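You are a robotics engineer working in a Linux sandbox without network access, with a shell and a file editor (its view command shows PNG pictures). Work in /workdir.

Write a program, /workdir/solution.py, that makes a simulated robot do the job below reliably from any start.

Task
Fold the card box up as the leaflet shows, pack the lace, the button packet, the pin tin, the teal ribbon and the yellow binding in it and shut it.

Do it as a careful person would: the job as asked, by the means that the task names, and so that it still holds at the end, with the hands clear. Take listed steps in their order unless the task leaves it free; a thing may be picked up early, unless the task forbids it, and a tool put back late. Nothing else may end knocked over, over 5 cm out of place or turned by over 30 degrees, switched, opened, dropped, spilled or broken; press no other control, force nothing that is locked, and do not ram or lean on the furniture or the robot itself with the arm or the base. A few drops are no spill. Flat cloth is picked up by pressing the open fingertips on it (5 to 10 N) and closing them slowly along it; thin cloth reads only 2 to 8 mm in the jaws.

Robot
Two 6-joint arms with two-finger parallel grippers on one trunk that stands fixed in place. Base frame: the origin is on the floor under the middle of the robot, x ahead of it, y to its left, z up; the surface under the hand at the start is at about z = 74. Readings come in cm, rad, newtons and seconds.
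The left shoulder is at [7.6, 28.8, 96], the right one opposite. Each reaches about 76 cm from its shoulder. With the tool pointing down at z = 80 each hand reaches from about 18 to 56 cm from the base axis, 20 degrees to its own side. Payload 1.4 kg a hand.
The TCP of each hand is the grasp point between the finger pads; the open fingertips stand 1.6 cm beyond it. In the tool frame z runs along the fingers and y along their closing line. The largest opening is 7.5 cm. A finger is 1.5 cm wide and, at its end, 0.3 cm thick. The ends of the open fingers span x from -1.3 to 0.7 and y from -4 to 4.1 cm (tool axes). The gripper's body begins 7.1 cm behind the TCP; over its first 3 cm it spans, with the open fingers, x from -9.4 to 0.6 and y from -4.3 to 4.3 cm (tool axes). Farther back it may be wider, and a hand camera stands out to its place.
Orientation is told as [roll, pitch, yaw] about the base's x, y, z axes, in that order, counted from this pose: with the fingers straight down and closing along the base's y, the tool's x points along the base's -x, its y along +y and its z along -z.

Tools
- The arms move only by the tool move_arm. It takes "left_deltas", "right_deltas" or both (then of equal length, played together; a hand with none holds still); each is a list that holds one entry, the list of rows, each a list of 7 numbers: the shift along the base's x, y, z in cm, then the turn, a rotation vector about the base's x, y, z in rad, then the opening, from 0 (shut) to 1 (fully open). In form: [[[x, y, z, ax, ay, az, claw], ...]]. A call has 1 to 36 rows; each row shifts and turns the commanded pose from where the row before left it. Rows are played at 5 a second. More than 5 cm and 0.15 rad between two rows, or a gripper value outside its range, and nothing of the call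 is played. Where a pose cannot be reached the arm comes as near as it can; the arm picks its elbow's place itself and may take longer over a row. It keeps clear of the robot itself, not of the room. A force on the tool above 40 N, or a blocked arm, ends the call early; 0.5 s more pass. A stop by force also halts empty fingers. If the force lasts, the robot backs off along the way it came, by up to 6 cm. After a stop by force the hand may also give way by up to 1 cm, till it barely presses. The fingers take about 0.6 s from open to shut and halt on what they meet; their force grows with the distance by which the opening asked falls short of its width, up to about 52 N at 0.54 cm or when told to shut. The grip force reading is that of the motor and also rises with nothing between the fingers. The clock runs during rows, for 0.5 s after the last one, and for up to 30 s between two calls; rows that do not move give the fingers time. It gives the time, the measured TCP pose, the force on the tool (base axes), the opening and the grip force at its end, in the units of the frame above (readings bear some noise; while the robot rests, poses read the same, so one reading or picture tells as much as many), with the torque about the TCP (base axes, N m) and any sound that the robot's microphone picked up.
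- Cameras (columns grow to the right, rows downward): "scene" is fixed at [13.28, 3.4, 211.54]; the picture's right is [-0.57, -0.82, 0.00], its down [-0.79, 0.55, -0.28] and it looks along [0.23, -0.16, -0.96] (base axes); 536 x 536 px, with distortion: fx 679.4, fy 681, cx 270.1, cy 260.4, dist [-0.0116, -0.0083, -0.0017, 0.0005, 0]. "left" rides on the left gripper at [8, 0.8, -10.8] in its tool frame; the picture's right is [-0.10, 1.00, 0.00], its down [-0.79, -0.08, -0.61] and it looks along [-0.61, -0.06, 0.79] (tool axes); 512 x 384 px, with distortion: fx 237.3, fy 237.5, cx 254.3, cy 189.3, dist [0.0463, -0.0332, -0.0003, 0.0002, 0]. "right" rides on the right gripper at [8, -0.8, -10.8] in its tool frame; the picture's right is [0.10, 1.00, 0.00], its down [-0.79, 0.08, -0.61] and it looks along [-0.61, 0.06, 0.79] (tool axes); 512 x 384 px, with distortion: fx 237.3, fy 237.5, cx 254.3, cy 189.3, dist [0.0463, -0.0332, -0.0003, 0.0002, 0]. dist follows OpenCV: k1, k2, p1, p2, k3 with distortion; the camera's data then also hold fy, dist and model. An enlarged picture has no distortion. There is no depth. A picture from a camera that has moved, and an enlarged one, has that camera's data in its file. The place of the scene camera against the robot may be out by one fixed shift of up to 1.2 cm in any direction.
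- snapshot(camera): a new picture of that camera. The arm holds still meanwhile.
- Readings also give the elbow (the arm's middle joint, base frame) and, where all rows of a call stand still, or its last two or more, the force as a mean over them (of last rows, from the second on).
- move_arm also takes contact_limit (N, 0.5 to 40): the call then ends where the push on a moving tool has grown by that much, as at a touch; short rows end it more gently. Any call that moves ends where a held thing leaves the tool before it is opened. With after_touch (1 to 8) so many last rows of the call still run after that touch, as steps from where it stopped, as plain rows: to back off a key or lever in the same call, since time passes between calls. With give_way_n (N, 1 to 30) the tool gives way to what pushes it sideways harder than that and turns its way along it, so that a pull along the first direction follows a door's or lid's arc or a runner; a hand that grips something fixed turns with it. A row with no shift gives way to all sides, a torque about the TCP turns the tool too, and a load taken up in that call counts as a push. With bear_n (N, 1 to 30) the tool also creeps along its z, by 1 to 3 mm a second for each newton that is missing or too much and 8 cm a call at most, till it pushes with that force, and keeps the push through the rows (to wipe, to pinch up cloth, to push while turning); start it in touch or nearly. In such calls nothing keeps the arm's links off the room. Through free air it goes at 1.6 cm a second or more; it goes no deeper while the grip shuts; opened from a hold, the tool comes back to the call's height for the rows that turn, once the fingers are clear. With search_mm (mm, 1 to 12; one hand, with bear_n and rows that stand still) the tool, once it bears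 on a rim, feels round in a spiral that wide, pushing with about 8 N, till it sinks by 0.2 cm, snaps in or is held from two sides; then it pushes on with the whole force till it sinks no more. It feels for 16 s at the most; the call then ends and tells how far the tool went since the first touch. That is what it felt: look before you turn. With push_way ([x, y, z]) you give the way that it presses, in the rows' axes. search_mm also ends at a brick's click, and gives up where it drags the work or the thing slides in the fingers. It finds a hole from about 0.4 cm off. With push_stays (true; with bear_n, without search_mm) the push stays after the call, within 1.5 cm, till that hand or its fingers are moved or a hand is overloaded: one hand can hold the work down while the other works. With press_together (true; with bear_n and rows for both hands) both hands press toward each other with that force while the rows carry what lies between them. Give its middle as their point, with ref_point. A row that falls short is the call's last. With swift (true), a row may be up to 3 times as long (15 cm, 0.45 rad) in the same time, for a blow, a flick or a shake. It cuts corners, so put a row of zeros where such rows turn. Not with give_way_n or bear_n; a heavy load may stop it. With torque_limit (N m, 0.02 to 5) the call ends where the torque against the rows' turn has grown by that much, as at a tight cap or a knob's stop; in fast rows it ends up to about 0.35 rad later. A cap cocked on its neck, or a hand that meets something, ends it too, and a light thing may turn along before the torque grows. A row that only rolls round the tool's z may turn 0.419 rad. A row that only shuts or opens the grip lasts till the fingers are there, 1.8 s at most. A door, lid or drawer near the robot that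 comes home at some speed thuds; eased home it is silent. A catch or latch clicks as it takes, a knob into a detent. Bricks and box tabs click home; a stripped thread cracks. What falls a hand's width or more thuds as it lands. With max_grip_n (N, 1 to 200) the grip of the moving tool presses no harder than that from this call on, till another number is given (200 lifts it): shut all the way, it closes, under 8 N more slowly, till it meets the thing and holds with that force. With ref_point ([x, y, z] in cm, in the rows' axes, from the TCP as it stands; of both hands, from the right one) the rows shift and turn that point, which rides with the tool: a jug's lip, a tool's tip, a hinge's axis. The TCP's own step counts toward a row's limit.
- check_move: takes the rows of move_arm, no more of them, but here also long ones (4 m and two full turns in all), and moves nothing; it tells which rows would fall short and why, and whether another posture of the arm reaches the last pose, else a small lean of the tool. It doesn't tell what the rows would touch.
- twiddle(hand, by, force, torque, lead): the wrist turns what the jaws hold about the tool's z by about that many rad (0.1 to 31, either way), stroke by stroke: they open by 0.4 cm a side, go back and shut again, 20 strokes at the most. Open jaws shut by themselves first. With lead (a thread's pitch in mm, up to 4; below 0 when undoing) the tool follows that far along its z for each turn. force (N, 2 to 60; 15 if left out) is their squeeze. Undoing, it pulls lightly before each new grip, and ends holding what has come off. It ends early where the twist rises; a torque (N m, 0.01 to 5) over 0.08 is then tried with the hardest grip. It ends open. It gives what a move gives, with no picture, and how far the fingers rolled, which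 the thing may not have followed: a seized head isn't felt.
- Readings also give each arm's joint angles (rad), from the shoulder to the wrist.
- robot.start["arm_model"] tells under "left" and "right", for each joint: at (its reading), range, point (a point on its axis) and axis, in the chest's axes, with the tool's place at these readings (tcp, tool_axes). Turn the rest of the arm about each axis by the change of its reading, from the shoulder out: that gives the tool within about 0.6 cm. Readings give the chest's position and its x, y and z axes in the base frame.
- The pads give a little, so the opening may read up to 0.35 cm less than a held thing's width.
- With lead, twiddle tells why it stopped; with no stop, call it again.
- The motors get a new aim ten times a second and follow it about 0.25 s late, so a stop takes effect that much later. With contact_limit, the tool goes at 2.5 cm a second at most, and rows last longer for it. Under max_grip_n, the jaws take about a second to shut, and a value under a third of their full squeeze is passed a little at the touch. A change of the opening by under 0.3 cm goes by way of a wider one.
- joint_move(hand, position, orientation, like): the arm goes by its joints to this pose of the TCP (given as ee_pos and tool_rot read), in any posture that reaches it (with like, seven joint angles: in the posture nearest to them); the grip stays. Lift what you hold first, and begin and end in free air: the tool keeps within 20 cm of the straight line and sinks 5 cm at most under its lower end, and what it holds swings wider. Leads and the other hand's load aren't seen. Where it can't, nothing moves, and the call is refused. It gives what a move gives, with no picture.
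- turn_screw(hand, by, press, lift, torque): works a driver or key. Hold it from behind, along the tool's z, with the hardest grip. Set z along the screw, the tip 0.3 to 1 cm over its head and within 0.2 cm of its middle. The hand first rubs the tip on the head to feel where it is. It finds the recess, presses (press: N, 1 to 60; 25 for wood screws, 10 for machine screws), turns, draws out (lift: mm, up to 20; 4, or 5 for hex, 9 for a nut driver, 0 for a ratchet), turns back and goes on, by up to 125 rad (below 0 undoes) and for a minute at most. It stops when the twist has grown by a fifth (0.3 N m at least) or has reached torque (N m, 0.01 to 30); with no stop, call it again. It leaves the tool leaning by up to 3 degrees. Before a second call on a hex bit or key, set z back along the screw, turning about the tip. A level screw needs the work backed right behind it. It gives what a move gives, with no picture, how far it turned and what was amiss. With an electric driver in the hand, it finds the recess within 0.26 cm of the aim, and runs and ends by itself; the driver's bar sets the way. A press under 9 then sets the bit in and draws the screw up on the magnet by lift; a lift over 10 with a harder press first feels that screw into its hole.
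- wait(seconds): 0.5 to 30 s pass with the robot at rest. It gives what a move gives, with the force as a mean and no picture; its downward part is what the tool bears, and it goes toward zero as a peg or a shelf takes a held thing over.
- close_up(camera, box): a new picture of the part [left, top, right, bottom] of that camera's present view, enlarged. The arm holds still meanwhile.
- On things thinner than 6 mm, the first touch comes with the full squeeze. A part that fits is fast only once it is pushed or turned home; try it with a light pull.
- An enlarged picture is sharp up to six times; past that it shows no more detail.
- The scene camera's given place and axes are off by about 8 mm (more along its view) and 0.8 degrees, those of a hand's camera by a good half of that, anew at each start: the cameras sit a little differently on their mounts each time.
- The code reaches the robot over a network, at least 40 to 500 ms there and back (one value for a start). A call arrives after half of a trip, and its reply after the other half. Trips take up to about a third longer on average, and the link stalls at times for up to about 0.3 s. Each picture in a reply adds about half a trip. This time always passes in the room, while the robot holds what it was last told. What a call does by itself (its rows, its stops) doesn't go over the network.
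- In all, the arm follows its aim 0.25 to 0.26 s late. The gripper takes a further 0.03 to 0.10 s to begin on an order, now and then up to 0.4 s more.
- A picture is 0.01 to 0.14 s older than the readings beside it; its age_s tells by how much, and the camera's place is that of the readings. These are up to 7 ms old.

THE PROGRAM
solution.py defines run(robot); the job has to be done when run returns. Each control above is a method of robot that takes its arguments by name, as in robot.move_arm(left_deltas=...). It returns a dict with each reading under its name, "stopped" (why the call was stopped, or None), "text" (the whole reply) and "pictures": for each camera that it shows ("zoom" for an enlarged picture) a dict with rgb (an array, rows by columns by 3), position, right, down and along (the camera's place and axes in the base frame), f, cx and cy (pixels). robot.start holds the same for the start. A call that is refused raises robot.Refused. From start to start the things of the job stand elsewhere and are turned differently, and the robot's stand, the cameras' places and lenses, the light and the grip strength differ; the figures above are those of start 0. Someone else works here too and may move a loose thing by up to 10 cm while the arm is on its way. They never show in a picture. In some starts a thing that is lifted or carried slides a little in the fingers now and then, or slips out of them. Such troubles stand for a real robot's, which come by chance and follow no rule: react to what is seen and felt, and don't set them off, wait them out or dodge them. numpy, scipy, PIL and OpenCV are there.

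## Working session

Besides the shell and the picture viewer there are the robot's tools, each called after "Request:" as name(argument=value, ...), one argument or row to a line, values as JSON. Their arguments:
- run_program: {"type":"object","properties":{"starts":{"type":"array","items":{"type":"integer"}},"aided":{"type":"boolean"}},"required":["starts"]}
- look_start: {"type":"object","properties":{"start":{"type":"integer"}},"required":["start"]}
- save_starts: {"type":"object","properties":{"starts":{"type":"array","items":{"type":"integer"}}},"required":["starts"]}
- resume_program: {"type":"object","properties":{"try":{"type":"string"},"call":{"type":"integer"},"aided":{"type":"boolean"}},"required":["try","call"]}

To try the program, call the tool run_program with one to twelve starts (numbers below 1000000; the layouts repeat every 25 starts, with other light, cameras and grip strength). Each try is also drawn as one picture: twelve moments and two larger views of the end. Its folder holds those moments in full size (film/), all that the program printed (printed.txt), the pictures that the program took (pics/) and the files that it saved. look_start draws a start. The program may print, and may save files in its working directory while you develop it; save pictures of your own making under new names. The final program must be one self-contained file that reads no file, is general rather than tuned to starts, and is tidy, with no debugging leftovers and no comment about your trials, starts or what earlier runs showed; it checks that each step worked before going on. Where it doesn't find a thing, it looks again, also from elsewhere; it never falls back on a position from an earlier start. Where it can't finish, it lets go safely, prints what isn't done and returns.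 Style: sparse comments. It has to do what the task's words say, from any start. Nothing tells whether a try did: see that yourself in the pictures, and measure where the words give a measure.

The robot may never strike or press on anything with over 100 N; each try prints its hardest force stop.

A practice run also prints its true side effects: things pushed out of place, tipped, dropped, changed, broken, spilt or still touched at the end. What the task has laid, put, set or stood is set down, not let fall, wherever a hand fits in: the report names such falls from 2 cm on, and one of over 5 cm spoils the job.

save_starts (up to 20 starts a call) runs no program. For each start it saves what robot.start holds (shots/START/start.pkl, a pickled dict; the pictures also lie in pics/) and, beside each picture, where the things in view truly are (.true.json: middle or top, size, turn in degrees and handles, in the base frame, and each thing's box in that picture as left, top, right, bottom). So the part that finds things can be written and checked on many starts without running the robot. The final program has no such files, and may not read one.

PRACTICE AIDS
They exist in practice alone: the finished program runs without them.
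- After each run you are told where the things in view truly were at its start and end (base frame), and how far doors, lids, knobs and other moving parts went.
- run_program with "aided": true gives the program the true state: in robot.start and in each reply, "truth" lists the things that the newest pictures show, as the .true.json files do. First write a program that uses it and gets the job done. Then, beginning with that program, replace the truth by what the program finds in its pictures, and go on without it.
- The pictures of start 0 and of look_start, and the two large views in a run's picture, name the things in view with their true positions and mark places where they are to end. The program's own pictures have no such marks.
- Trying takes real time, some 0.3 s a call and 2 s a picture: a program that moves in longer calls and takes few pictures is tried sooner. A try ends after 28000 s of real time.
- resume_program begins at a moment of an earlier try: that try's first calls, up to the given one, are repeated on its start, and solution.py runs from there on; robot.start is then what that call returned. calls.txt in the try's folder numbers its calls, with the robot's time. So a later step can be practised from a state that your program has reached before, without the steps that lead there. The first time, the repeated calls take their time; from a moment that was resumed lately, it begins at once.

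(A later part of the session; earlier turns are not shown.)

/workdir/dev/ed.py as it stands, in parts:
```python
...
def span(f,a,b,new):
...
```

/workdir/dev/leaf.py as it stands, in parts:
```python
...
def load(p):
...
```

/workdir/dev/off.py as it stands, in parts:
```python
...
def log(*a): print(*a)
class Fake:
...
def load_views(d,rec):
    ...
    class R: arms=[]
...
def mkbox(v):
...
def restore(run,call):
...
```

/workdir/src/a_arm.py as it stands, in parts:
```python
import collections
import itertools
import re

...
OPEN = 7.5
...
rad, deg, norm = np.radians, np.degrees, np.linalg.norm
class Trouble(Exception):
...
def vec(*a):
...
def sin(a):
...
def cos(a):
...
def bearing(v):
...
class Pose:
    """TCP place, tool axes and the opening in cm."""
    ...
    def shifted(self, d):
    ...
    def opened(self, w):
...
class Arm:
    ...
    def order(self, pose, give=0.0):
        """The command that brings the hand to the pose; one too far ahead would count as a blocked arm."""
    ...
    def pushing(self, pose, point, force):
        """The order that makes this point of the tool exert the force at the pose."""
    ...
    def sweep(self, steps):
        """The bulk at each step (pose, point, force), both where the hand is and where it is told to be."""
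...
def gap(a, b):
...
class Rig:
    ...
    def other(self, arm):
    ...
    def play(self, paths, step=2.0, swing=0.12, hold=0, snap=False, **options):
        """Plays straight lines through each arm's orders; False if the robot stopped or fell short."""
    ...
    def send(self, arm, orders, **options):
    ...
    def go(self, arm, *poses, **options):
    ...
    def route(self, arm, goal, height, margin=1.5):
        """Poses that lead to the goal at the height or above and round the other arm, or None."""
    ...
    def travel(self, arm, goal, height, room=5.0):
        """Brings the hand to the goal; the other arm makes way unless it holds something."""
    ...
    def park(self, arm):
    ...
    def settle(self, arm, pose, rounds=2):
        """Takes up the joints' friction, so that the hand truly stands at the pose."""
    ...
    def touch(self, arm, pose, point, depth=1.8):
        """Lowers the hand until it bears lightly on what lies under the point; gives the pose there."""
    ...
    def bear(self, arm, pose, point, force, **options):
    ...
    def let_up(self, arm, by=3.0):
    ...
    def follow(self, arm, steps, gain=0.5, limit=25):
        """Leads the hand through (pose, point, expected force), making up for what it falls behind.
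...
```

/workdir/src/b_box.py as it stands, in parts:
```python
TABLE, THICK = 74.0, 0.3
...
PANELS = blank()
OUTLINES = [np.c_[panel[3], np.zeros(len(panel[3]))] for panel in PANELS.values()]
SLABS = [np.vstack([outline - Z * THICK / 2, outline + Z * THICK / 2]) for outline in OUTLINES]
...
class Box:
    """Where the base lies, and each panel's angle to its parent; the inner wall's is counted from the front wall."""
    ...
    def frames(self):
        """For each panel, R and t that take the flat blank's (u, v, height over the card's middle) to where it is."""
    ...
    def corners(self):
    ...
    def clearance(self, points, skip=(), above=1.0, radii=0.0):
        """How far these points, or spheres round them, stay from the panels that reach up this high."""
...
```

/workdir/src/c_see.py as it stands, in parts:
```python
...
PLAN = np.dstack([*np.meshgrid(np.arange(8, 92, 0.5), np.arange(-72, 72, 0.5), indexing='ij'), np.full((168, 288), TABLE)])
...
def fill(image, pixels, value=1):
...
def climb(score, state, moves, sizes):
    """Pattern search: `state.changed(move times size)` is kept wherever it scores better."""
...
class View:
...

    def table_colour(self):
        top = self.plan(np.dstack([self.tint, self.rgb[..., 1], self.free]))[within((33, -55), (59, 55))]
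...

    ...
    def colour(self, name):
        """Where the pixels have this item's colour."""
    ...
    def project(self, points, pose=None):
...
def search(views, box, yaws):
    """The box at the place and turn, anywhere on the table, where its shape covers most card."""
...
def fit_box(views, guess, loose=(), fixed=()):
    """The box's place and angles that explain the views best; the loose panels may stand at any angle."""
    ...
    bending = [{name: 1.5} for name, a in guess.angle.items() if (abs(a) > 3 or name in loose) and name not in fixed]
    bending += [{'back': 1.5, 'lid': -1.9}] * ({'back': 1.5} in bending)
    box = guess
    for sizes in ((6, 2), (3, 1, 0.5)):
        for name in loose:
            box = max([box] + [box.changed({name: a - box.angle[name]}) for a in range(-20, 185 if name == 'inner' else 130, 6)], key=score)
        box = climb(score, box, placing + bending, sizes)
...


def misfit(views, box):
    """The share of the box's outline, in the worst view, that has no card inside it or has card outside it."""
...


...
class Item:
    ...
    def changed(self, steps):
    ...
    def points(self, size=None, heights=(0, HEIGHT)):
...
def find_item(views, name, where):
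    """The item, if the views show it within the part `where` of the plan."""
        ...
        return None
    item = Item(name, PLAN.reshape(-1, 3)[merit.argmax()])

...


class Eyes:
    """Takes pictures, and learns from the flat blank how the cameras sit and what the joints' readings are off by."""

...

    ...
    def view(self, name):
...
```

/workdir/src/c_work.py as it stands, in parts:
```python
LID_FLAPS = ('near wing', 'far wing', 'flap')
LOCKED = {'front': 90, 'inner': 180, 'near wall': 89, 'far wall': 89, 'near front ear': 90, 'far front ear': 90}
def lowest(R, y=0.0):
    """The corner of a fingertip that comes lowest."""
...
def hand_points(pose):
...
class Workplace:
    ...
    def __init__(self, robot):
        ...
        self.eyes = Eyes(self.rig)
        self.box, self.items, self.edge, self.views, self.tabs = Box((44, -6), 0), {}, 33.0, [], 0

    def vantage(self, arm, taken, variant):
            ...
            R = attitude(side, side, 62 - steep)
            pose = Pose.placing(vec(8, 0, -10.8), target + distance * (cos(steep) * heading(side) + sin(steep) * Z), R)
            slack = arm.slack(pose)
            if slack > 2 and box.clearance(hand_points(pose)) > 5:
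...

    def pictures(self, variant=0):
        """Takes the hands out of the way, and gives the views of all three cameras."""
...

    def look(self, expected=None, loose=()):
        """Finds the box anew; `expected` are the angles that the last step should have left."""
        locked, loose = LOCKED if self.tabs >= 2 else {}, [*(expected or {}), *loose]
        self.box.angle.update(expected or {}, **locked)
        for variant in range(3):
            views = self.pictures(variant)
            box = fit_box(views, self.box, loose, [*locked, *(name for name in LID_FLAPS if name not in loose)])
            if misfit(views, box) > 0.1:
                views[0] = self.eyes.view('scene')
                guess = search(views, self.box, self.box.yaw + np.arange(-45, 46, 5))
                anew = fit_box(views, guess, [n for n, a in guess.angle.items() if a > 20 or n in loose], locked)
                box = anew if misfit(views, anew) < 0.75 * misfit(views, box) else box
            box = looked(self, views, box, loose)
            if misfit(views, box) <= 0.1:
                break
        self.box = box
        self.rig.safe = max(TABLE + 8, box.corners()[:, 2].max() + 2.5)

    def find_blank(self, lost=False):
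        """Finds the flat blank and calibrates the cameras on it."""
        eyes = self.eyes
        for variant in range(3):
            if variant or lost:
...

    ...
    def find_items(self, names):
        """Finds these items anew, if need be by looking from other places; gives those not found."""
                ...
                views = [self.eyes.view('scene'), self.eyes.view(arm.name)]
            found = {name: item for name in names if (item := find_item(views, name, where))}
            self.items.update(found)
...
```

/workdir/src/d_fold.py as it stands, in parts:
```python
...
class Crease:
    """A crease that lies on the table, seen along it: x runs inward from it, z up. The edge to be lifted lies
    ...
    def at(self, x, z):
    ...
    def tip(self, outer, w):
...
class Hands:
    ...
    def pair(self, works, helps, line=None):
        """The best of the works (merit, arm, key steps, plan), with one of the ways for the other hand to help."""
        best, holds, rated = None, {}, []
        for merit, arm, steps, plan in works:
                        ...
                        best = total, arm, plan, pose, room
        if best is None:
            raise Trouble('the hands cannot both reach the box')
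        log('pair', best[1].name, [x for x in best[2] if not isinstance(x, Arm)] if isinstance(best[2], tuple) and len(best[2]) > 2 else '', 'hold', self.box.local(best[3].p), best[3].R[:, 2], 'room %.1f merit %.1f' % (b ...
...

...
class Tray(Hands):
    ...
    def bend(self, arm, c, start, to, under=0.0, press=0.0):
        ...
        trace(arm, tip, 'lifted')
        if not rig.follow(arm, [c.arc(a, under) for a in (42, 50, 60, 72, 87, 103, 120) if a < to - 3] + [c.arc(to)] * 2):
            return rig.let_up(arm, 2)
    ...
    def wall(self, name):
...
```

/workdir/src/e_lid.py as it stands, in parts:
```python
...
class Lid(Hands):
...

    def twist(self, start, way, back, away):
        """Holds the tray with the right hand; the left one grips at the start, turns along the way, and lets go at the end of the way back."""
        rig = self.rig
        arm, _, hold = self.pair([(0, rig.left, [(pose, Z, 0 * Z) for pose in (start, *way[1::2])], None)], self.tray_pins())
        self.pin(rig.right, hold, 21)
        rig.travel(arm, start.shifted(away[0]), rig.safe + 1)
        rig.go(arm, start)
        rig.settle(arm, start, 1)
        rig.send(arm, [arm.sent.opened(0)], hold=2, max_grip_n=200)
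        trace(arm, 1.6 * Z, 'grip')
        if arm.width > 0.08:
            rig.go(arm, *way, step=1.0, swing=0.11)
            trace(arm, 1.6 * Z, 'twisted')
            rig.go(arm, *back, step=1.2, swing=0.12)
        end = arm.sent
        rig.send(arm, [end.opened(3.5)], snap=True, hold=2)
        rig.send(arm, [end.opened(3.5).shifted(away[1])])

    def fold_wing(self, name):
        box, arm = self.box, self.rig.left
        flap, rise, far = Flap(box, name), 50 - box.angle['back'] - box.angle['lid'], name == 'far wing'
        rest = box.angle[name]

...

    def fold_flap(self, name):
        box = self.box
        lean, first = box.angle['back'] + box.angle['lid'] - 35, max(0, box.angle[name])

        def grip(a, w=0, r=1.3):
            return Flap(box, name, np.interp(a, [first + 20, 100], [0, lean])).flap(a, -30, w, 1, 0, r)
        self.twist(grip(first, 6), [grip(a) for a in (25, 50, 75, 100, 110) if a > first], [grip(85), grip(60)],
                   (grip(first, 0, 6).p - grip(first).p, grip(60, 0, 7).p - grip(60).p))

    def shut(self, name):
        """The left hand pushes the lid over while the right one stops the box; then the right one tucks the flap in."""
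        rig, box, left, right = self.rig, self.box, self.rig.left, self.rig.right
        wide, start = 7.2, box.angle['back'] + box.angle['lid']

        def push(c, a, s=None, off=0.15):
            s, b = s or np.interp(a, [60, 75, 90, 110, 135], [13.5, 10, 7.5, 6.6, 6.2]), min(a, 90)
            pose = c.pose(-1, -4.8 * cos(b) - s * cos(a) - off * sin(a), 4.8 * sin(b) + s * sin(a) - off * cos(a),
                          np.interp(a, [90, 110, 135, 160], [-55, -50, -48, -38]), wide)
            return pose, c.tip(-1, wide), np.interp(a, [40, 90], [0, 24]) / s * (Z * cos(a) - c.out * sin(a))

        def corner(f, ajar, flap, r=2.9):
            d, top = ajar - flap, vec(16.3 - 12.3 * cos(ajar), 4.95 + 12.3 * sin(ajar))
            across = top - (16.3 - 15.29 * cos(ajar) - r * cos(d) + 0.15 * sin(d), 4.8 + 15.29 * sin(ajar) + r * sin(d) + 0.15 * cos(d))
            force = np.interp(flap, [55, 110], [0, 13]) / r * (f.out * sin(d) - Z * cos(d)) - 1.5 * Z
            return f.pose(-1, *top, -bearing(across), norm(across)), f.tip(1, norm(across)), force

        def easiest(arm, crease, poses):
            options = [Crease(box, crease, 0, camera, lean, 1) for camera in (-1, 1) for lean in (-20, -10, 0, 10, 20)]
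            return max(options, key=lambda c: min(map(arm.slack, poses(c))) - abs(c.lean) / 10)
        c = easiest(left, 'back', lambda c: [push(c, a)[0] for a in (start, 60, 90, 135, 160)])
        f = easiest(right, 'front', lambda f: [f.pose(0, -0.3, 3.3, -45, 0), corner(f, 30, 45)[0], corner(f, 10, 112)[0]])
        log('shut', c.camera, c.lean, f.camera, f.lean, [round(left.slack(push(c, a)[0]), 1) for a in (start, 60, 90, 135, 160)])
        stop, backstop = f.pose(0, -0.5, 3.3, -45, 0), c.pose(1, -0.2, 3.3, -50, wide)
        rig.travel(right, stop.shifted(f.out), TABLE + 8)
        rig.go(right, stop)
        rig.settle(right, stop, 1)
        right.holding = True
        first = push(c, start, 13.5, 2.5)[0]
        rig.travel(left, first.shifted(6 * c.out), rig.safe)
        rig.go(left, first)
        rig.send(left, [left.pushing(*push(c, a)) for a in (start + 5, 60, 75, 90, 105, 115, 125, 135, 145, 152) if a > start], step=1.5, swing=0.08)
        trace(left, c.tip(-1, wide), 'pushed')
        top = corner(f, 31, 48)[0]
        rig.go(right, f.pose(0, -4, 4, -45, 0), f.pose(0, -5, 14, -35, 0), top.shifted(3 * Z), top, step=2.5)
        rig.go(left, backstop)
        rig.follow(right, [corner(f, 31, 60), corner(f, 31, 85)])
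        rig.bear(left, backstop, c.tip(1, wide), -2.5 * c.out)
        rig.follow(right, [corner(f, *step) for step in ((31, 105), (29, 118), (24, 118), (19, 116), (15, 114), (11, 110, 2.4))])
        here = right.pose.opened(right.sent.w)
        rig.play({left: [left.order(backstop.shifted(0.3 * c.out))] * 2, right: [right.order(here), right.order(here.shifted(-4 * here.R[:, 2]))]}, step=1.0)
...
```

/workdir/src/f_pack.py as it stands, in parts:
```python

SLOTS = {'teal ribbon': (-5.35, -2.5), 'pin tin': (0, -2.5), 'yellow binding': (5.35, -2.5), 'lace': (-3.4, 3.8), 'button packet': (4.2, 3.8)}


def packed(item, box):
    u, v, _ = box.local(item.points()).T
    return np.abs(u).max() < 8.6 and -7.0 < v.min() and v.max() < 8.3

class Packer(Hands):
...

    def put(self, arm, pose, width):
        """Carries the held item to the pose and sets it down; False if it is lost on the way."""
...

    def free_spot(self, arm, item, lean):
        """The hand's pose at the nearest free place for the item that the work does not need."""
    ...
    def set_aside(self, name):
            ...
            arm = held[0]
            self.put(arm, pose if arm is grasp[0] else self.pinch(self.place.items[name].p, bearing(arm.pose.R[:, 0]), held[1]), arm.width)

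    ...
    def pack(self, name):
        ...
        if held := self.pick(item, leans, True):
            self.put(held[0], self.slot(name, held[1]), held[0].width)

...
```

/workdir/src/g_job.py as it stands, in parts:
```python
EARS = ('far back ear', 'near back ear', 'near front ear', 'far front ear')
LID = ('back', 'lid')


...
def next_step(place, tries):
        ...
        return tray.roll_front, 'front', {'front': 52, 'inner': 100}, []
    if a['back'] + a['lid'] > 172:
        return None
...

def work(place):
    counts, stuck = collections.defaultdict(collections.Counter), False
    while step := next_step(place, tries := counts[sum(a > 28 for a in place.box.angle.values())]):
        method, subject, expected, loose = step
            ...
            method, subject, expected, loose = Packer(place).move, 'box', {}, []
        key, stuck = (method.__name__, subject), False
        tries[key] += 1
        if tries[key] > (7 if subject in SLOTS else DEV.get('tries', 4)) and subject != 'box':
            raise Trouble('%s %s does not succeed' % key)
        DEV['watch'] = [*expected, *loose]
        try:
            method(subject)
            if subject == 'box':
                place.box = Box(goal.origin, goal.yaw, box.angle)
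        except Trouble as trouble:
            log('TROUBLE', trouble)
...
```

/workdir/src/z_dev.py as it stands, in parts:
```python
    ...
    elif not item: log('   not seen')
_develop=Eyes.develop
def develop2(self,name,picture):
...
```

```bash
cd /workdir && python3 - <<'E'
import sys; sys.path.insert(0,'dev'); from ed import *
# vision
sub(C,"""            box = max([box] + [box.changed({name: a - box.angle[name]}) for a in range(-20, 185 if name == 'inner' else 130, 6)], key=score)""",
"""            limit = {'inner': 185, 'flap': max(72, guess.angle[name] + 15)}.get(name, 130)
            box = max([box] + [box.changed({name: a - box.angle[name]}) for a in range(-20, int(limit), 6)], key=score)""")
sub(C,"""[{'back': 1.5, 'lid': -1.9}] * ({'back': 1.5} in bending)""","""[{'back': 1.5, 'lid': -1.9}] * ({'lid': 1.5} in bending)""")
span(W,"    def look(self","    def find_blank",'''    def look(self, expected=None, loose=()):
        """Finds the box anew; `expected` are the angles that the last step should have left, `loose` other panels it may have moved."""
        known, loose, before = dict(LOCKED if self.tabs >= 2 else {}), [*(expected or {}), *loose], self.box
        if 'lid' not in loose and abs(before.angle['lid']) < 20:
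            known['lid'] = 1.0 * (before.angle['back'] > 20)
        self.box = Box(before.origin, before.yaw, {**before.angle, **(expected or {}), **known})
        for variant in range(3):
            views = self.pictures(variant)
            box = fit_box(views, self.box, loose, [*known, *(name for name in LID_FLAPS if name not in loose)])
            for angle in (self.box.angle, {**before.angle, **known}):
                if misfit(views, box) > 0.1:
                    views[0] = self.eyes.view('scene')
                    guess = search(views, Box(before.origin, before.yaw, angle), before.yaw + np.arange(-45, 46, 5))
                    anew = fit_box(views, guess, [n for n, a in angle.items() if a > 20 or n in loose], known)
                    box = anew if misfit(views, anew) < 0.75 * misfit(views, box) else box
            box = looked(self, views, box, loose)
            if misfit(views, box) <= 0.1:
                break
        self.box = box
        self.rig.safe = max(TABLE + 8, box.corners()[:, 2].max() + 2.5)

''')
sub(W,"self.box, self.items, self.edge, self.views, self.tabs = Box((44, -6), 0), {}, 33.0, [], 0",
"self.box, self.items, self.edge, self.views = Box((44, -6), 0), {}, 33.0, []\n        self.tabs = self.retries = 0")
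# retries vary
span(D,"        best, holds, rated = None, {}, []","        if best is None:\n            raise Trouble('the hands",'''        best, holds, rated, retries = None, {}, [], self.place.retries
        random = np.random.default_rng(retries)
        for merit, arm, steps, plan in works:
            slack = min(map(arm.ease, steps))
            if slack > 0.2:
                rated.append((merit + min(4, slack) / 2 - 4 * max(0, 1 - slack) + 0.4 * retries * random.normal(), arm, steps, plan))
        for merit, arm, steps, plan in sorted(rated, key=lambda w: -w[0])[:30]:
            holder = self.rig.other(arm)
            if holder not in holds:
                holds[holder] = [(m + min(holder.slack(step[0]), 4) / 2 + 0.2 * retries * random.normal(), step[0], holder.sweep([step])) for m, step in helps(holder)]
            swept = arm.sweep(steps)
            for m, pose, bulk in holds[holder]:
                total = merit + m - (0 if line is None else ((pose.p - steps[0][0].p) @ line) ** 2 / 6)
                if (best is None or total > best[0]) and (room := gap(swept, bulk)) > 0.5:
                    total -= max(0, 4 + retries - room) + 2 * max(0, 3 + retries / 2 - room)
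                    if best is None or total > best[0]:
                        best = total, arm, plan, pose, room
''')
sub(G,"""        key, stuck = (method.__name__, subject), False
        tries[key] += 1
""","""        key, stuck = (method.__name__, subject), False
        place.retries = tries[key]
        tries[key] += 1
""")
span(G,"    if a['back'] + a['lid'] > 172:","\n\ndef work",'''    if a['back'] + a['lid'] > 173:
        return None
    if a['back'] < 22 and max(a[name] for name in LID_FLAPS) < 36:
        for ear in EARS[:2]:
            if a[ear] < (85, 78, -99)[tries['fold_ear', ear]]:
                return tray.fold_ear, ear, {ear: 88}, []
        return lid.raise_back, 'back', {'back': 37, 'lid': 4}, []
    if a['back'] + a['lid'] < 140:
        for name, least, rest in (('near wing', 72, 84), ('far wing', 72, 84), ('flap', 36, 55)):
            if a[name] < least:
                return lid.fold_flap if name == 'flap' else lid.fold_wing, name, {name: rest}, []
        place.find_items(SLOTS)
        for name in SLOTS:
            if name not in place.items:
                raise Trouble('the %s is not found' % name)
            if not packed(place.items[name], box):
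                return Packer(place).pack, name, {}, []
    return lid.shut, 'lid', {'back': 88, 'lid': 92, 'flap': 87, 'near wing': 88, 'far wing': 88}, []
''')
sub(G,"LID = ('back', 'lid')\n","")
span(L,"    def shut(self, name):",None,'''    def shut(self, name):
        """The left hand pushes the lid over while the right one stops the box; then the right one tucks the flap in."""
        rig, box, left, right = self.rig, self.box, self.rig.left, self.rig.right
        wide, start = 7.2, box.angle['back'] + box.angle['lid']

        def push(c, a, s=None, off=0.15):
            s, b = s or np.interp(a, [60, 75, 90, 110, 135], [13.5, 10, 7.5, 6.6, 6.2]), min(a, 90)
            pose = c.pose(-1, -4.8 * cos(b) - s * cos(a) - off * sin(a), 4.8 * sin(b) + s * sin(a) - off * cos(a),
                          np.interp(a, [90, 110, 135, 160], [-55, -50, -48, -38]), wide)
            return pose, c.tip(-1, wide), np.interp(a, [40, 90], [0, 24]) / s * (Z * cos(a) - c.out * sin(a))

        def corner(f, ajar, flap):
            """One fingertip on the lid, the other on the flap and above the front wall."""
            d, top, r = ajar - flap, vec(16.3 - 12.3 * cos(ajar), 4.95 + 12.3 * sin(ajar)), min(2.9, 15.29 * sin(ajar) - 0.55)
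            across = top - (16.3 - 15.29 * cos(ajar) - r * cos(d) + 0.15 * sin(d), 4.8 + 15.29 * sin(ajar) + r * sin(d) + 0.15 * cos(d))
            force = np.interp(flap, [55, 110], [0, 13]) / 2.9 * (f.out * sin(d) - Z * cos(d)) * (ajar > 10) - (1.5 if ajar > 10 else 2.5) * Z
            return f.pose(-1, *top, -bearing(across), norm(across)), f.tip(1, norm(across)), force

        def easiest(arm, crease, poses):
            options = [Crease(box, crease, 0, camera, lean, 1) for camera in (-1, 1) for lean in (-20, -10, 0, 10, 20)]
            return max(options, key=lambda c: min(map(arm.slack, poses(c))) - abs(c.lean) / 10)
        c = easiest(left, 'back', lambda c: [push(c, a)[0] for a in (35, 60, 90, 135, 160)])
        f = easiest(right, 'front', lambda f: [f.pose(0, -0.3, 3.3, -45, 0), corner(f, 30, 45)[0], corner(f, 10, 112)[0]])
        log('shut', c.camera, c.lean, f.camera, f.lean)
        backstop, ajar = c.pose(1, -0.2, 3.3, -50, wide), 31 if start < 140 else np.clip(181 - start, 12, 31)
        if start < 140:
            stop, start = f.pose(0, -0.5, 3.3, -45, 0), start - max(0, box.angle['lid']) / 4
            rig.travel(right, stop.shifted(f.out), TABLE + 8)
            rig.go(right, stop)
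            rig.settle(right, stop, 1)
            right.holding = True
            first = push(c, start, 13.5, 2.5)[0]
            rig.travel(left, first.shifted(6 * c.out), rig.safe)
            rig.go(left, first)
            rig.send(left, [left.pushing(*push(c, a)) for a in (start + 5, 60, 75, 90, 105, 115, 125, 135, 145, 152) if a > start], step=1.5, swing=0.08)
            trace(left, c.tip(-1, wide), 'pushed')
            if norm(left.pose.p - push(c, 152)[0].p) > 1.8:
                rig.go(left, *[push(c, a)[0] for a in (125, 105, 90, 75)], push(c, 70, 12, 4)[0], step=2.0)
                raise Trouble('the lid meets something')
            rig.go(right, f.pose(0, -4, 4, -45, 0), f.pose(0, -5, 14, -35, 0), corner(f, ajar, 48)[0].shifted(3 * Z), step=2.5)
        else:
            rig.travel(left, backstop.shifted(1.5 * c.out), rig.safe)
            left.holding = True
            rig.travel(right, corner(f, ajar, 48)[0].shifted(3 * Z), rig.safe, 0)
        rig.go(right, corner(f, ajar, 48)[0], step=2.5)
        rig.go(left, backstop)
        rig.follow(right, [corner(f, ajar, 60), corner(f, ajar, 85)])
        rig.bear(left, backstop, c.tip(1, wide), -2.5 * c.out)
        steps = [step for step in ((29, 118), (24, 118), (19, 116), (15, 114), (11, 110), (8.5, 98), (6.5, 85)) if step[0] < ajar]
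        tucked = rig.follow(right, [corner(f, *step) for step in ((ajar, 105), *steps)], limit=14)
        here = right.pose.opened(right.sent.w)
        rig.play({left: [left.order(backstop.shifted(0.3 * c.out))] * 2, right: [right.order(here), right.order(here.shifted(-4 * here.R[:, 2]))]}, step=1.0)
        trace(right, 1.6 * Z, 'off')
        self.press_lid(f)
        rig.go(left, left.pose.shifted(2 * c.out + 0.5 * Z).opened(wide))

    def press_lid(self, f):
        rig, arm = self.rig, self.rig.right
        flush = f.pose(0, 4.5, 4.95, -5, 0)
        rig.go(arm, arm.pose.opened(0).shifted(3 * Z), flush.shifted(6 * Z), snap=True)
        rig.go(arm, flush, step=0.8)
        for _ in range(3):
            above = (arm.pose.p - flush.p)[2]
            trace(arm, f.tip(0, 0), 'flush')
            if 0.12 < above < 2:
                rig.send(arm, [arm.sent.shifted(-min(above, 0.6) * Z)], step=0.5)
        rig.let_up(arm, 4)
''')
sub(L,"        tucked = rig.follow","        rig.follow")
E
cat > dev/evl.py <<'E'
import sys; sys.path.insert(0,'dev')
from off import *
cv2.setNumThreads(1)
part=int(sys.argv[1])
files=[f for p in sys.argv[2].split(',') for f in sorted(glob.glob('runs/%s/look*.pkl'%p))][part::2]
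for f in files:
    rec=pickle.load(open(f,'rb')); g=mkbox(rec['guess']); t=mkbox(rec['true'])
    if not set(rec['loose'])&set(LID_FLAPS) or g.angle['lid']>60 or t.angle['back']>80: continue
    name=rec['loose'][0]; views=load_views(os.path.dirname(f),rec)
    g.angle.update(LOCKED,lid=1,back=36)
    if name!='flap': g.angle['flap']=0
    b=fit_box(views,g,[name],[*LOCKED,'lid',*(n for n in LID_FLAPS if n!=name)])
    print(f[5:],name,'%.0f (true %.0f) B%.0f (%.0f %.0f) mis %.2f'%(b.angle[name],t.angle[name],b.angle['back'],t.angle['back'],t.angle['lid'],misfit(views,b)))
E
(python3 dev/evl.py 0 '088*,087*' > /tmp/e0 & python3 dev/evl.py 1 '088*,087*' > /tmp/e1; wait; sort /tmp/e0 /tmp/e1)
```

```text
087_start14/look17.pkl near wing 92 (true 86) B36 (35 2) mis 0.00
087_start14/look18.pkl near wing 87 (true 86) B36 (35 2) mis 0.02
087_start14/look19.pkl near wing 89 (true 86) B36 (35 2) mis 0.00
087_start14/look20.pkl far wing 88 (true 84) B33 (34 -2) mis 0.00
087_start14/look21.pkl far wing 84 (true 84) B32 (34 -2) mis 0.03
087_start14/look22.pkl far wing 86 (true 84) B33 (34 -2) mis 0.00
087_start14/look23.pkl flap 18 (true 54) B36 (33 -0) mis 0.08
087_start19/look15.pkl near wing 88 (true 85) B36 (37 5) mis 0.20
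087_start19/look16.pkl far wing 88 (true 85) B36 (37 -2) mis 0.18
087_start19/look17.pkl flap 12 (true 56) B36 (32 -0) mis 0.10
088_start0/look20.pkl near wing 87 (true 85) B33 (34 0) mis 0.01
088_start0/look21.pkl far wing 84 (true 84) B32 (34 -2) mis 0.00
088_start0/look22.pkl flap -2 (true 53) B36 (32 -0) mis 0.05
088_start13/look15.pkl near wing 89 (true 85) B36 (36 1) mis 0.02
088_start13/look16.pkl far wing 87 (true 83) B33 (35 -2) mis 0.01
088_start13/look17.pkl flap 18 (true 54) B36 (34 -0) mis 0.04
088_start2/look16.pkl near wing 88 (true 85) B36 (35 2) mis 0.00
088_start2/look17.pkl far wing 85 (true 86) B32 (35 -2) mis 0.00
088_start2/look18.pkl flap 8 (true 57) B36 (31 -0) mis 0.07
088_start3/look16.pkl near wing 89 (true 86) B36 (37 2) mis 0.00
088_start3/look17.pkl far wing 84 (true 84) B36 (37 3) mis 0.02
088_start3/look18.pkl flap 50 (true 54) B36 (30 5) mis 0.04
088_start4/look18.pkl far wing 86 (true 84) B32 (35 -2) mis 0.00
088_start4/look19.pkl flap 3 (true 54) B36 (32 0) mis 0.07
088_start6/look14.pkl near wing 87 (true 85) B39 (36 4) mis 0.00
088_start6/look15.pkl far wing 84 (true 85) B33 (35 -2) mis 0.00
088_start6/look16.pkl flap -12 (true 56) B36 (35 -0) mis 0.05
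088_start7/look17.pkl near wing 86 (true 85) B37 (36 3) mis 0.01
088_start7/look18.pkl far wing 85 (true 84) B33 (36 -2) mis 0.00
088_start7/look19.pkl flap 53 (true 52) B35 (36 0) mis 0.00
```

```bash
cd /workdir && python3 - <<'E'
import sys; sys.path.insert(0,'dev'); from ed import *
span(C,"    box = guess\n    for sizes in","def misfit",'''
    def scan(box):
        for name in loose:
            limit = {'inner': 185, 'flap': max(72, guess.angle[name] + 15)}.get(name, 130)
            box = max([box] + [box.changed({name: a - box.angle[name]}) for a in range(-20, int(limit), 6)], key=score)
        return box
    starts = [guess] if (scanned := scan(guess)) is guess else [guess, scanned]
    return max((climb(score, scan(climb(score, box, placing + bending, (6, 2))), placing + bending, (3, 1, 0.5)) for box in starts), key=score)


''')
E
(python3 dev/evl.py 0 '088*,087*' > /tmp/e0 & python3 dev/evl.py 1 '088*,087*' > /tmp/e1; wait; sort /tmp/e0 /tmp/e1 | grep flap)
```

```text
087_start14/look23.pkl flap 21 (true 54) B36 (33 -0) mis 0.05
087_start19/look17.pkl flap 110 (true 56) B32 (32 -0) mis 0.04
088_start0/look22.pkl flap 52 (true 53) B32 (32 -0) mis 0.00
088_start13/look17.pkl flap 50 (true 54) B35 (34 -0) mis 0.12
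088_start2/look18.pkl flap 58 (true 57) B30 (31 -0) mis 0.00
088_start3/look18.pkl flap 140 (true 54) B36 (30 5) mis 0.04
088_start4/look19.pkl flap 59 (true 54) B32 (32 0) mis 0.00
088_start6/look16.pkl flap 53 (true 56) B33 (35 -0) mis 0.01
088_start7/look19.pkl flap 53 (true 52) B35 (36 0) mis 0.00
```

```bash
cd /workdir && python3 dev/vl.py 087_start14:23 087_start19:17 088_start3:18 088_start13:17
```

```text
(no output)
```

View /tmp/a.png

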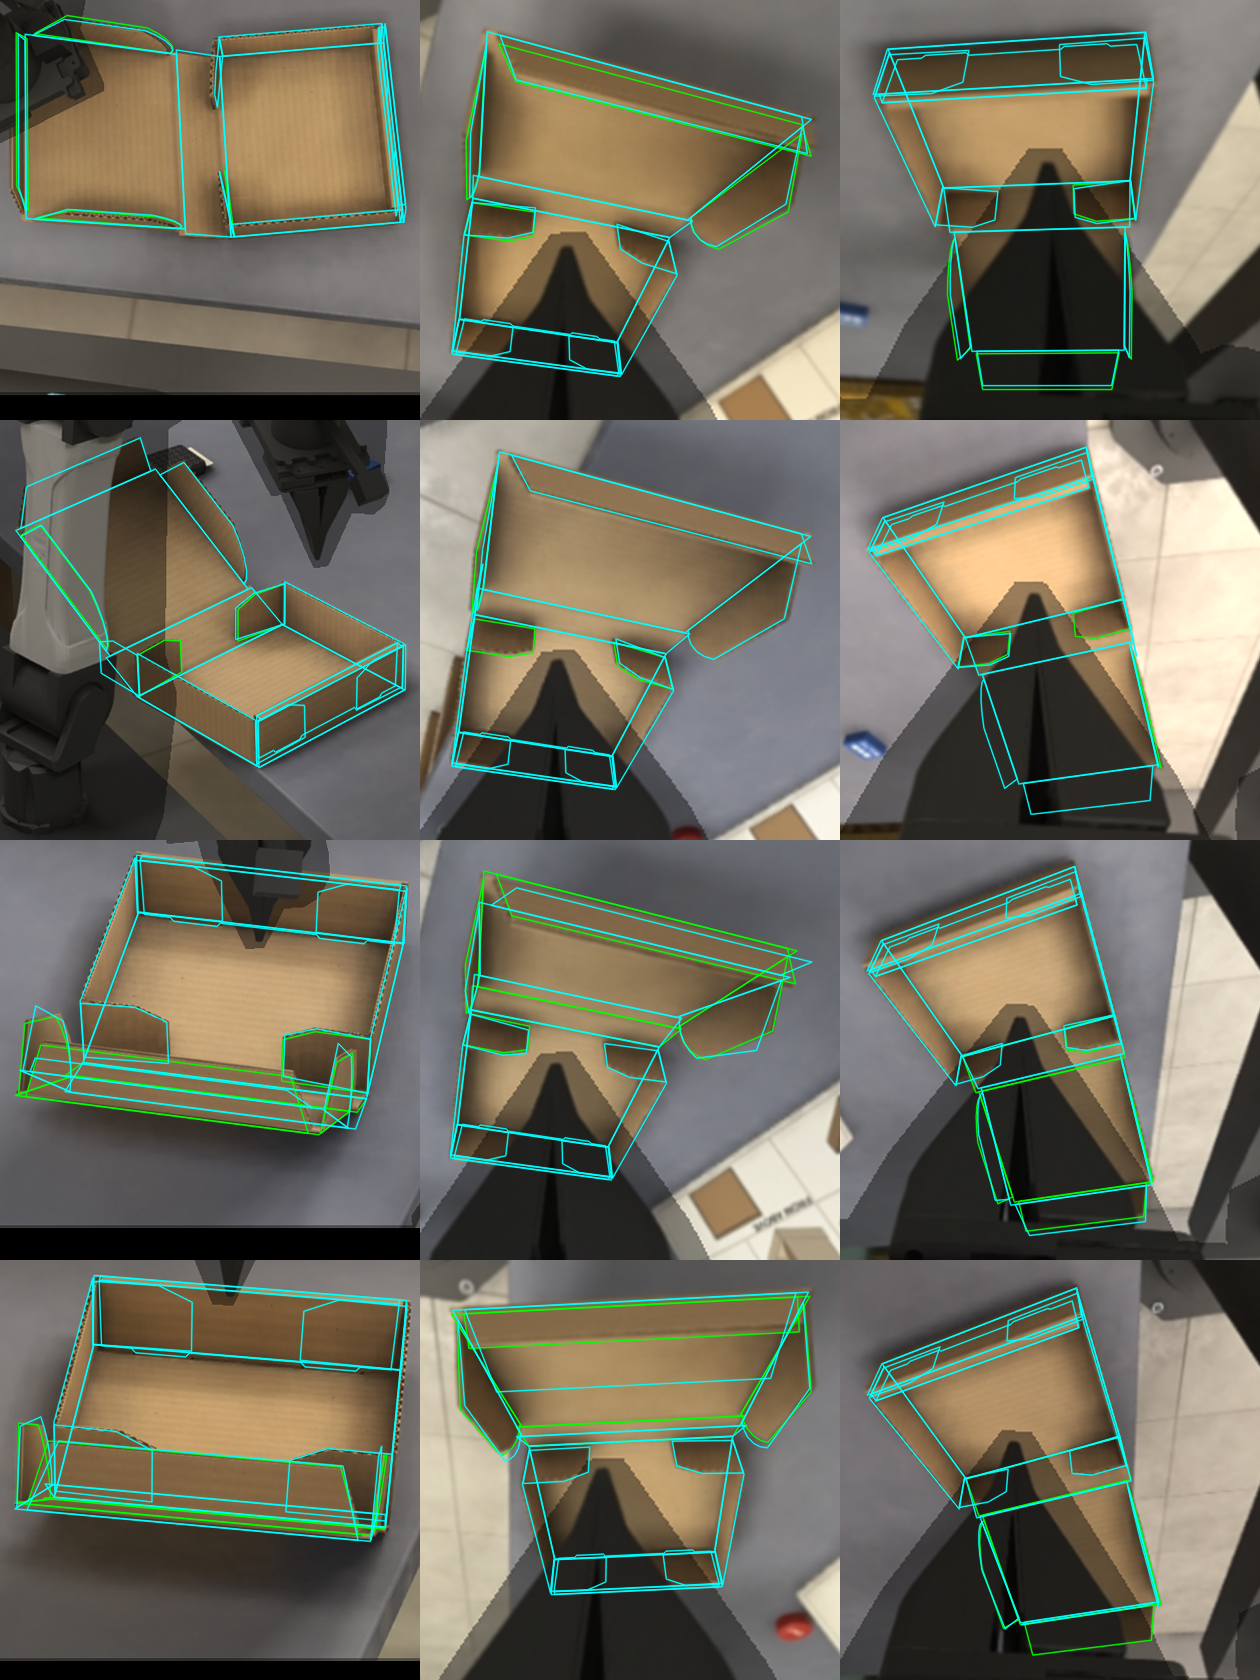

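```bash
cd /workdir && python3 - <<'E'
import sys; sys.path.insert(0,'dev'); from ed import *
sub(W,"sin(steep) * Z), R)\n","sin(steep) * Z), R, OPEN * (self.tabs >= 2))\n")
span(L,"    def twist(self","    def fold_wing",'''    def twist(self, start, way, back, away):
        """Holds the tray with the right hand; the left one grips at the start, turns along the way, and lets go at the end of the way back.
        True if the card was still in the fingers at the end of the way."""
        rig = self.rig
        arm, _, hold = self.pair([(0, rig.left, [(pose, Z, 0 * Z) for pose in (start, *way[1::2])], None)], self.tray_pins())
        self.pin(rig.right, hold, 21)
        rig.travel(arm, start.shifted(away[0]), rig.safe + 1)
        rig.go(arm, start)
        rig.settle(arm, start, 1)
        rig.send(arm, [arm.sent.opened(0)], hold=2, max_grip_n=200)
        trace(arm, 1.6 * Z, 'grip')
        held = arm.width > 0.08
        if held:
            held = rig.go(arm, *way, step=1.0, swing=0.11) and arm.width > 0.08
            trace(arm, 1.6 * Z, 'twisted')
            rig.go(arm, *back, step=1.2, swing=0.12)
        end = arm.sent
        rig.send(arm, [end.opened(3.5)], snap=True, hold=2)
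        rig.send(arm, [end.opened(3.5).shifted(away[1])])
        return held

''')
span(L,"    def fold_flap(self","    def shut(",'''    def fold_flap(self, name):
        """The cameras see the folded flap poorly, so its angle is given where the grip tells it."""
        box = self.box
        lean, first = box.angle['back'] + box.angle['lid'] - 35, max(0, box.angle[name])

        def grip(a, w=0, r=1.3):
            return Flap(box, name, np.interp(a, [first + 20, 100], [0, lean])).flap(a, -30, w, 1, 0, r)
        if self.twist(grip(first, 6), [grip(a) for a in (25, 50, 75, 100, 110) if a > first], [grip(85), grip(60)],
                      (grip(first, 0, 6).p - grip(first).p, grip(60, 0, 7).p - grip(60).p)):
            return {name: 55}

''')
sub(G,"""            method(subject)
            if subject == 'box':
                place.box = Box(goal.origin, goal.yaw, box.angle)
""","""            if felt := method(subject):
                box.angle.update(felt)
                expected = {}
            if subject == 'box':
                place.box = Box(goal.origin, goal.yaw, box.angle)
""")
E
grep -h "^grip\|^twisted" runs/088_start*/log.txt | sed 's/F \[.*\] w/w/; s/(.*) //' | cut -c1-90 | grep fl | head -24
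```

```text
grip l tip [ 0.09 26.18 11.59] w0.19 lag0.04 0.9 B34? L-1 fl-2
twisted l tip [ 0.01 23.27 12.39] w0.23 lag0.12 0.6 B34? L2 fl107
grip l tip [-0.62 26.64 11.67] w0.22 lag0.03 0.7 B35? L-2 fl-1
twisted l tip [-0.44 23.91 12.5 ] w0.23 lag0.06 0.4 B35? L2 fl108
grip l tip [-0.44 26.93 11.47] w0.21 lag0.04 1.0 B35? L-1 fl2
twisted l tip [-0.61 25.01 11.56] w0.21 lag0.05 0.6 B35? L1 fl112
grip l tip [-0.02 25.23 13.43] w0.21 lag0.04 0.6 B37? L4 fl-1
twisted l tip [-0.01 23.85 12.21] w0.21 lag0.04 0.4 B37? L7 fl108
grip l tip [-0.12 25.2  15.08] w0.19 lag0.04 1.5 B90? L6? fl18
twisted l tip [-0.12 23.92 11.31] w0.19 lag0.05 1.0 B90? L5 fl113
grip l tip [ 0.34 26.33 11.84] w0.22 lag0.05 0.7 B35? L-1 fl-2
twisted l tip [ 0.33 23.58 12.44] w0.22 lag0.12 0.6 B35? L2 fl107
grip l tip [-0.29 26.23 12.02] w0.22 lag0.03 0.3 B35? L-1 fl-2
twisted l tip [-0.22 23.68 12.71] w0.22 lag0.03 0.1 B35? L2 fl109
grip l tip [ 0.45 26.12 11.28] w0.19 lag0.01 0.3 B36? L-2 fl0
twisted l tip [-0.07 23.87 13.17] w0.19 lag0.06 1.1 B36? L3 fl104
```

```bash
cd /workdir && python3 - <<'E'
import sys; sys.path.insert(0,'dev'); from ed import *
span(P,"SLOTS = {","\n\ndef packed","SLOTS = {'lace': (-3.5, -2.8), 'button packet': (4.3, -3.3), 'pin tin': (0.1, 5.1), 'teal ribbon': (-5.2, 3.15), 'yellow binding': (5.2, 2.4)}\n")
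sub(P,"return np.abs(u).max() < 8.6 and -7.0 < v.min() and v.max() < 8.3","return np.abs(u).max() < 8.6 and -7.0 < v.min() and v.max() < 8.7")
span(P,"    def put(self","    def free_spot",'''    def over_slot(self, arm, name, pose):
        """Sees the box and the held item in one picture, and gives the pose that truly puts the item in its slot."""
        view, box, here = self.place.eyes.view(arm.name), self.box, arm.pose
        lowered = view.changed(pose=view.pose.shifted((pose.p[2] - here.p[2] - THICK) * Z))
        item = fit_item([lowered], Item(name, box.at(*SLOTS[name]) + here.p - pose.p, box.yaw))
        found = fit_box([view], box, fixed=PANELS)
        shift = (here.p - pose.p + found.at(*SLOTS[name]) - item.p) * (1, 1, 0)
        log('  over slot: box', (found.origin - box.origin)[:2] @ box.R[:2, :2], '%.1f' % (found.yaw - box.yaw), 'item', (item.p - box.at(*SLOTS[name]) - here.p + pose.p)[:2] @ box.R[:2, :2], 'shift', shift @ box.R)
        hovered(self.place, view, lowered, found, item)
        return pose.shifted(shift * (norm(shift) < 2.5))

    def put(self, arm, pose, name=None):
        """Carries the held item to the pose, or, if it is named, to its slot there, and sets it down."""
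        rig, width, tip = self.rig, arm.width, lowest(pose.R)
        height = self.height(arm.pose.p, pose.p, 2)
        if gap(arm.bulk(pose), rig.other(arm).bulk(rig.other(arm).pose)) < 8:
            rig.park(rig.other(arm))
        way = rig.route(arm, pose.shifted((5.8 if name else 2.4) * Z), height, 2.5)
        if way and rig.go(arm, *way, step=2.8, swing=0.1) and arm.width > width - 0.7:
            if name:
                pose = self.over_slot(arm, name, pose)
                rig.go(arm, pose.shifted(5.8 * Z))
            for u, v in ((0, 0), (0.7, 0), (-0.7, 0), (0, 0.7), (0, -0.7), (0, 0)):  # it may come down on a neighbour's rim
                aim = pose.shifted(self.box.R @ (u, v, 0))
                rig.go(arm, Pose(vec(*arm.pose.p[:2], aim.p[2] + 2.4), aim.R), aim.shifted(2.4 * Z))
                rig.settle(arm, aim.shifted(2.4 * Z), 1)
                low = rig.touch(arm, aim, tip, 1.4)
                trace(arm, tip, 'put')
                if low.p[2] < pose.p[2] + 0.7:
                    break
            rig.go(arm, low)
        elif arm.width > width - 0.7:
            log('  stopped', way is None, arm.width)
            here = arm.pose.opened(0)
            rig.go(arm, rig.touch(arm, here.shifted((TABLE + 0.2 - here.at(lowest(here.R))[2]) * Z), lowest(here.R), 1.4))
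        else:
            log('  lost')
        rig.send(arm, [arm.sent.opened(max(1.0, arm.width + 0.85))], snap=True, hold=2)
        rig.let_up(arm, 6)

''')
sub(P,"held[1]), arm.width)","held[1]))")
sub(P,"self.put(held[0], self.slot(name, held[1]), held[0].width)","self.put(held[0], self.slot(name, held[1]), name)")
sub(A,"import collections\n","import collections\nimport copy\n")
sub(C,"    def table_colour(self):",'''    def changed(self, **parts):
        view = copy.copy(self)
        vars(view).update(parts)
        return view

    def past(self, box):
        """The view less what the box's standing panels hide of the items."""
        free, level = self.free.copy(), TABLE + THICK + Item.HEIGHT
        for slab, (R, t) in zip(SLABS, box.frames().values()):
            if (points := slab @ R.T + t)[:, 2].max() > level:
                fill(free, self.project(np.maximum(points, (-999, -999, level))), 0)
        return self.changed(free=free, white=self.white * free)

    def table_colour(self):''')
span(C,"    item = Item(name, PLAN.reshape(-1, 3)[merit.argmax()])","class Eyes",'''    return fit_item(views, Item(name, PLAN.reshape(-1, 3)[merit.argmax()]), range(0, 180, 12))


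def fit_item(views, item, turns=(0,)):
    def score(item):
        return sum(map(item.match, views, colours))
    colours, moves = [view.colour(item.name) for view in views], [{'x': 0.1}, {'y': 0.1}]
    item = climb(score, item, moves, (5,))
    item = max((item.changed({'yaw': yaw}) for yaw in turns[:1 if item.round else None]), key=score)
    return climb(score, item, moves + [{'yaw': 2}] * (not item.round), (3, 1, 0.5))


''')
sub(W,"            found = {name: item for name in names if (item := find_item(views, name, where))}","            views = [view.past(self.box) for view in views]\n            found = {name: item for name in names if (item := find_item(views, name, where))}")
sub(Z,"_develop=Eyes.develop",'''def hovered(place,view,lowered,found,item):
    img=np.clip(view.rgb*(0.6+0.4*view.free[...,None]),0,255).astype('u1')[...,::-1].copy()
    for o,(R,t) in zip(OUTLINES,found.frames().values()):
        P=o@R.T+t
        if ((P-view.pose.p)@view.pose.R[:,2]).min()>1: cv2.polylines(img,[np.round(view.project(P)*16).astype('i4')],True,(255,255,0),1,cv2.LINE_AA,4)
    cv2.polylines(img,[np.round(lowered.project(item.points(heights=[1.8]))*16).astype('i4')],True,(255,0,255),1,cv2.LINE_AA,4)
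    k=DEV['hovers']=DEV.get('hovers',0)+1; cv2.imwrite('hover%d.png'%k,img)
_develop=Eyes.develop''')
E
cat > /tmp/t.py <<'E'
import sys; sys.path.insert(0,'dev')
from off import *
place=restore('088_start0',int(sys.argv[1])); p=Packer(place)
for name in SLOTS:
    print(name,[(a.name,[round(min(a.slack(p.slot(name,l)),a.slack(p.slot(name,l).shifted(8*Z))),1) for l in (15,22,30)]) for a in place.rig.arms], round(place.box.clearance(hand_points(p.slot(name,15).opened(Item.SIZES[name][1])),above=2),2))
E
grep "== fold_flap" runs/088_start{0,13,6}/log.txt | cut -c1-70; python3 /tmp/t.py $(grep "== fold_flap" runs/088_start0/log.txt | sed 's/.*call \([0-9]*\).*/\1/') | sed 's/np.float64//g'
```

```text
runs/088_start0/log.txt:== fold_flap flap | call 655 t1184 cpu83 (38.6
runs/088_start13/log.txt:== fold_flap flap | call 553 t988 cpu69 (39.8
runs/088_start6/log.txt:== fold_flap flap | call 504 t1176 cpu60 (38.6
lace [('left', [(1.3), (2.3), (3.5)]), ('right', [(8.9), (7.8), (6.7)])] 0.28
button packet [('left', [(-2.4), (-0.9), (0.7)]), ('right', [(11.6), (14.5), (14.5)])] 0.28
pin tin [('left', [(6.7), (8.2), (8.6)]), ('right', [(10.8), (9.6), (8.6)])] 0.49
teal ribbon [('left', [(6.0), (4.9), (3.8)]), ('right', [(6.0), (4.9), (3.8)])] 0.29
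yellow binding [('left', [(2.0), (3.6), (5.4)]), ('right', [(9.0), (11.8), (14.2)])] 1.08
```

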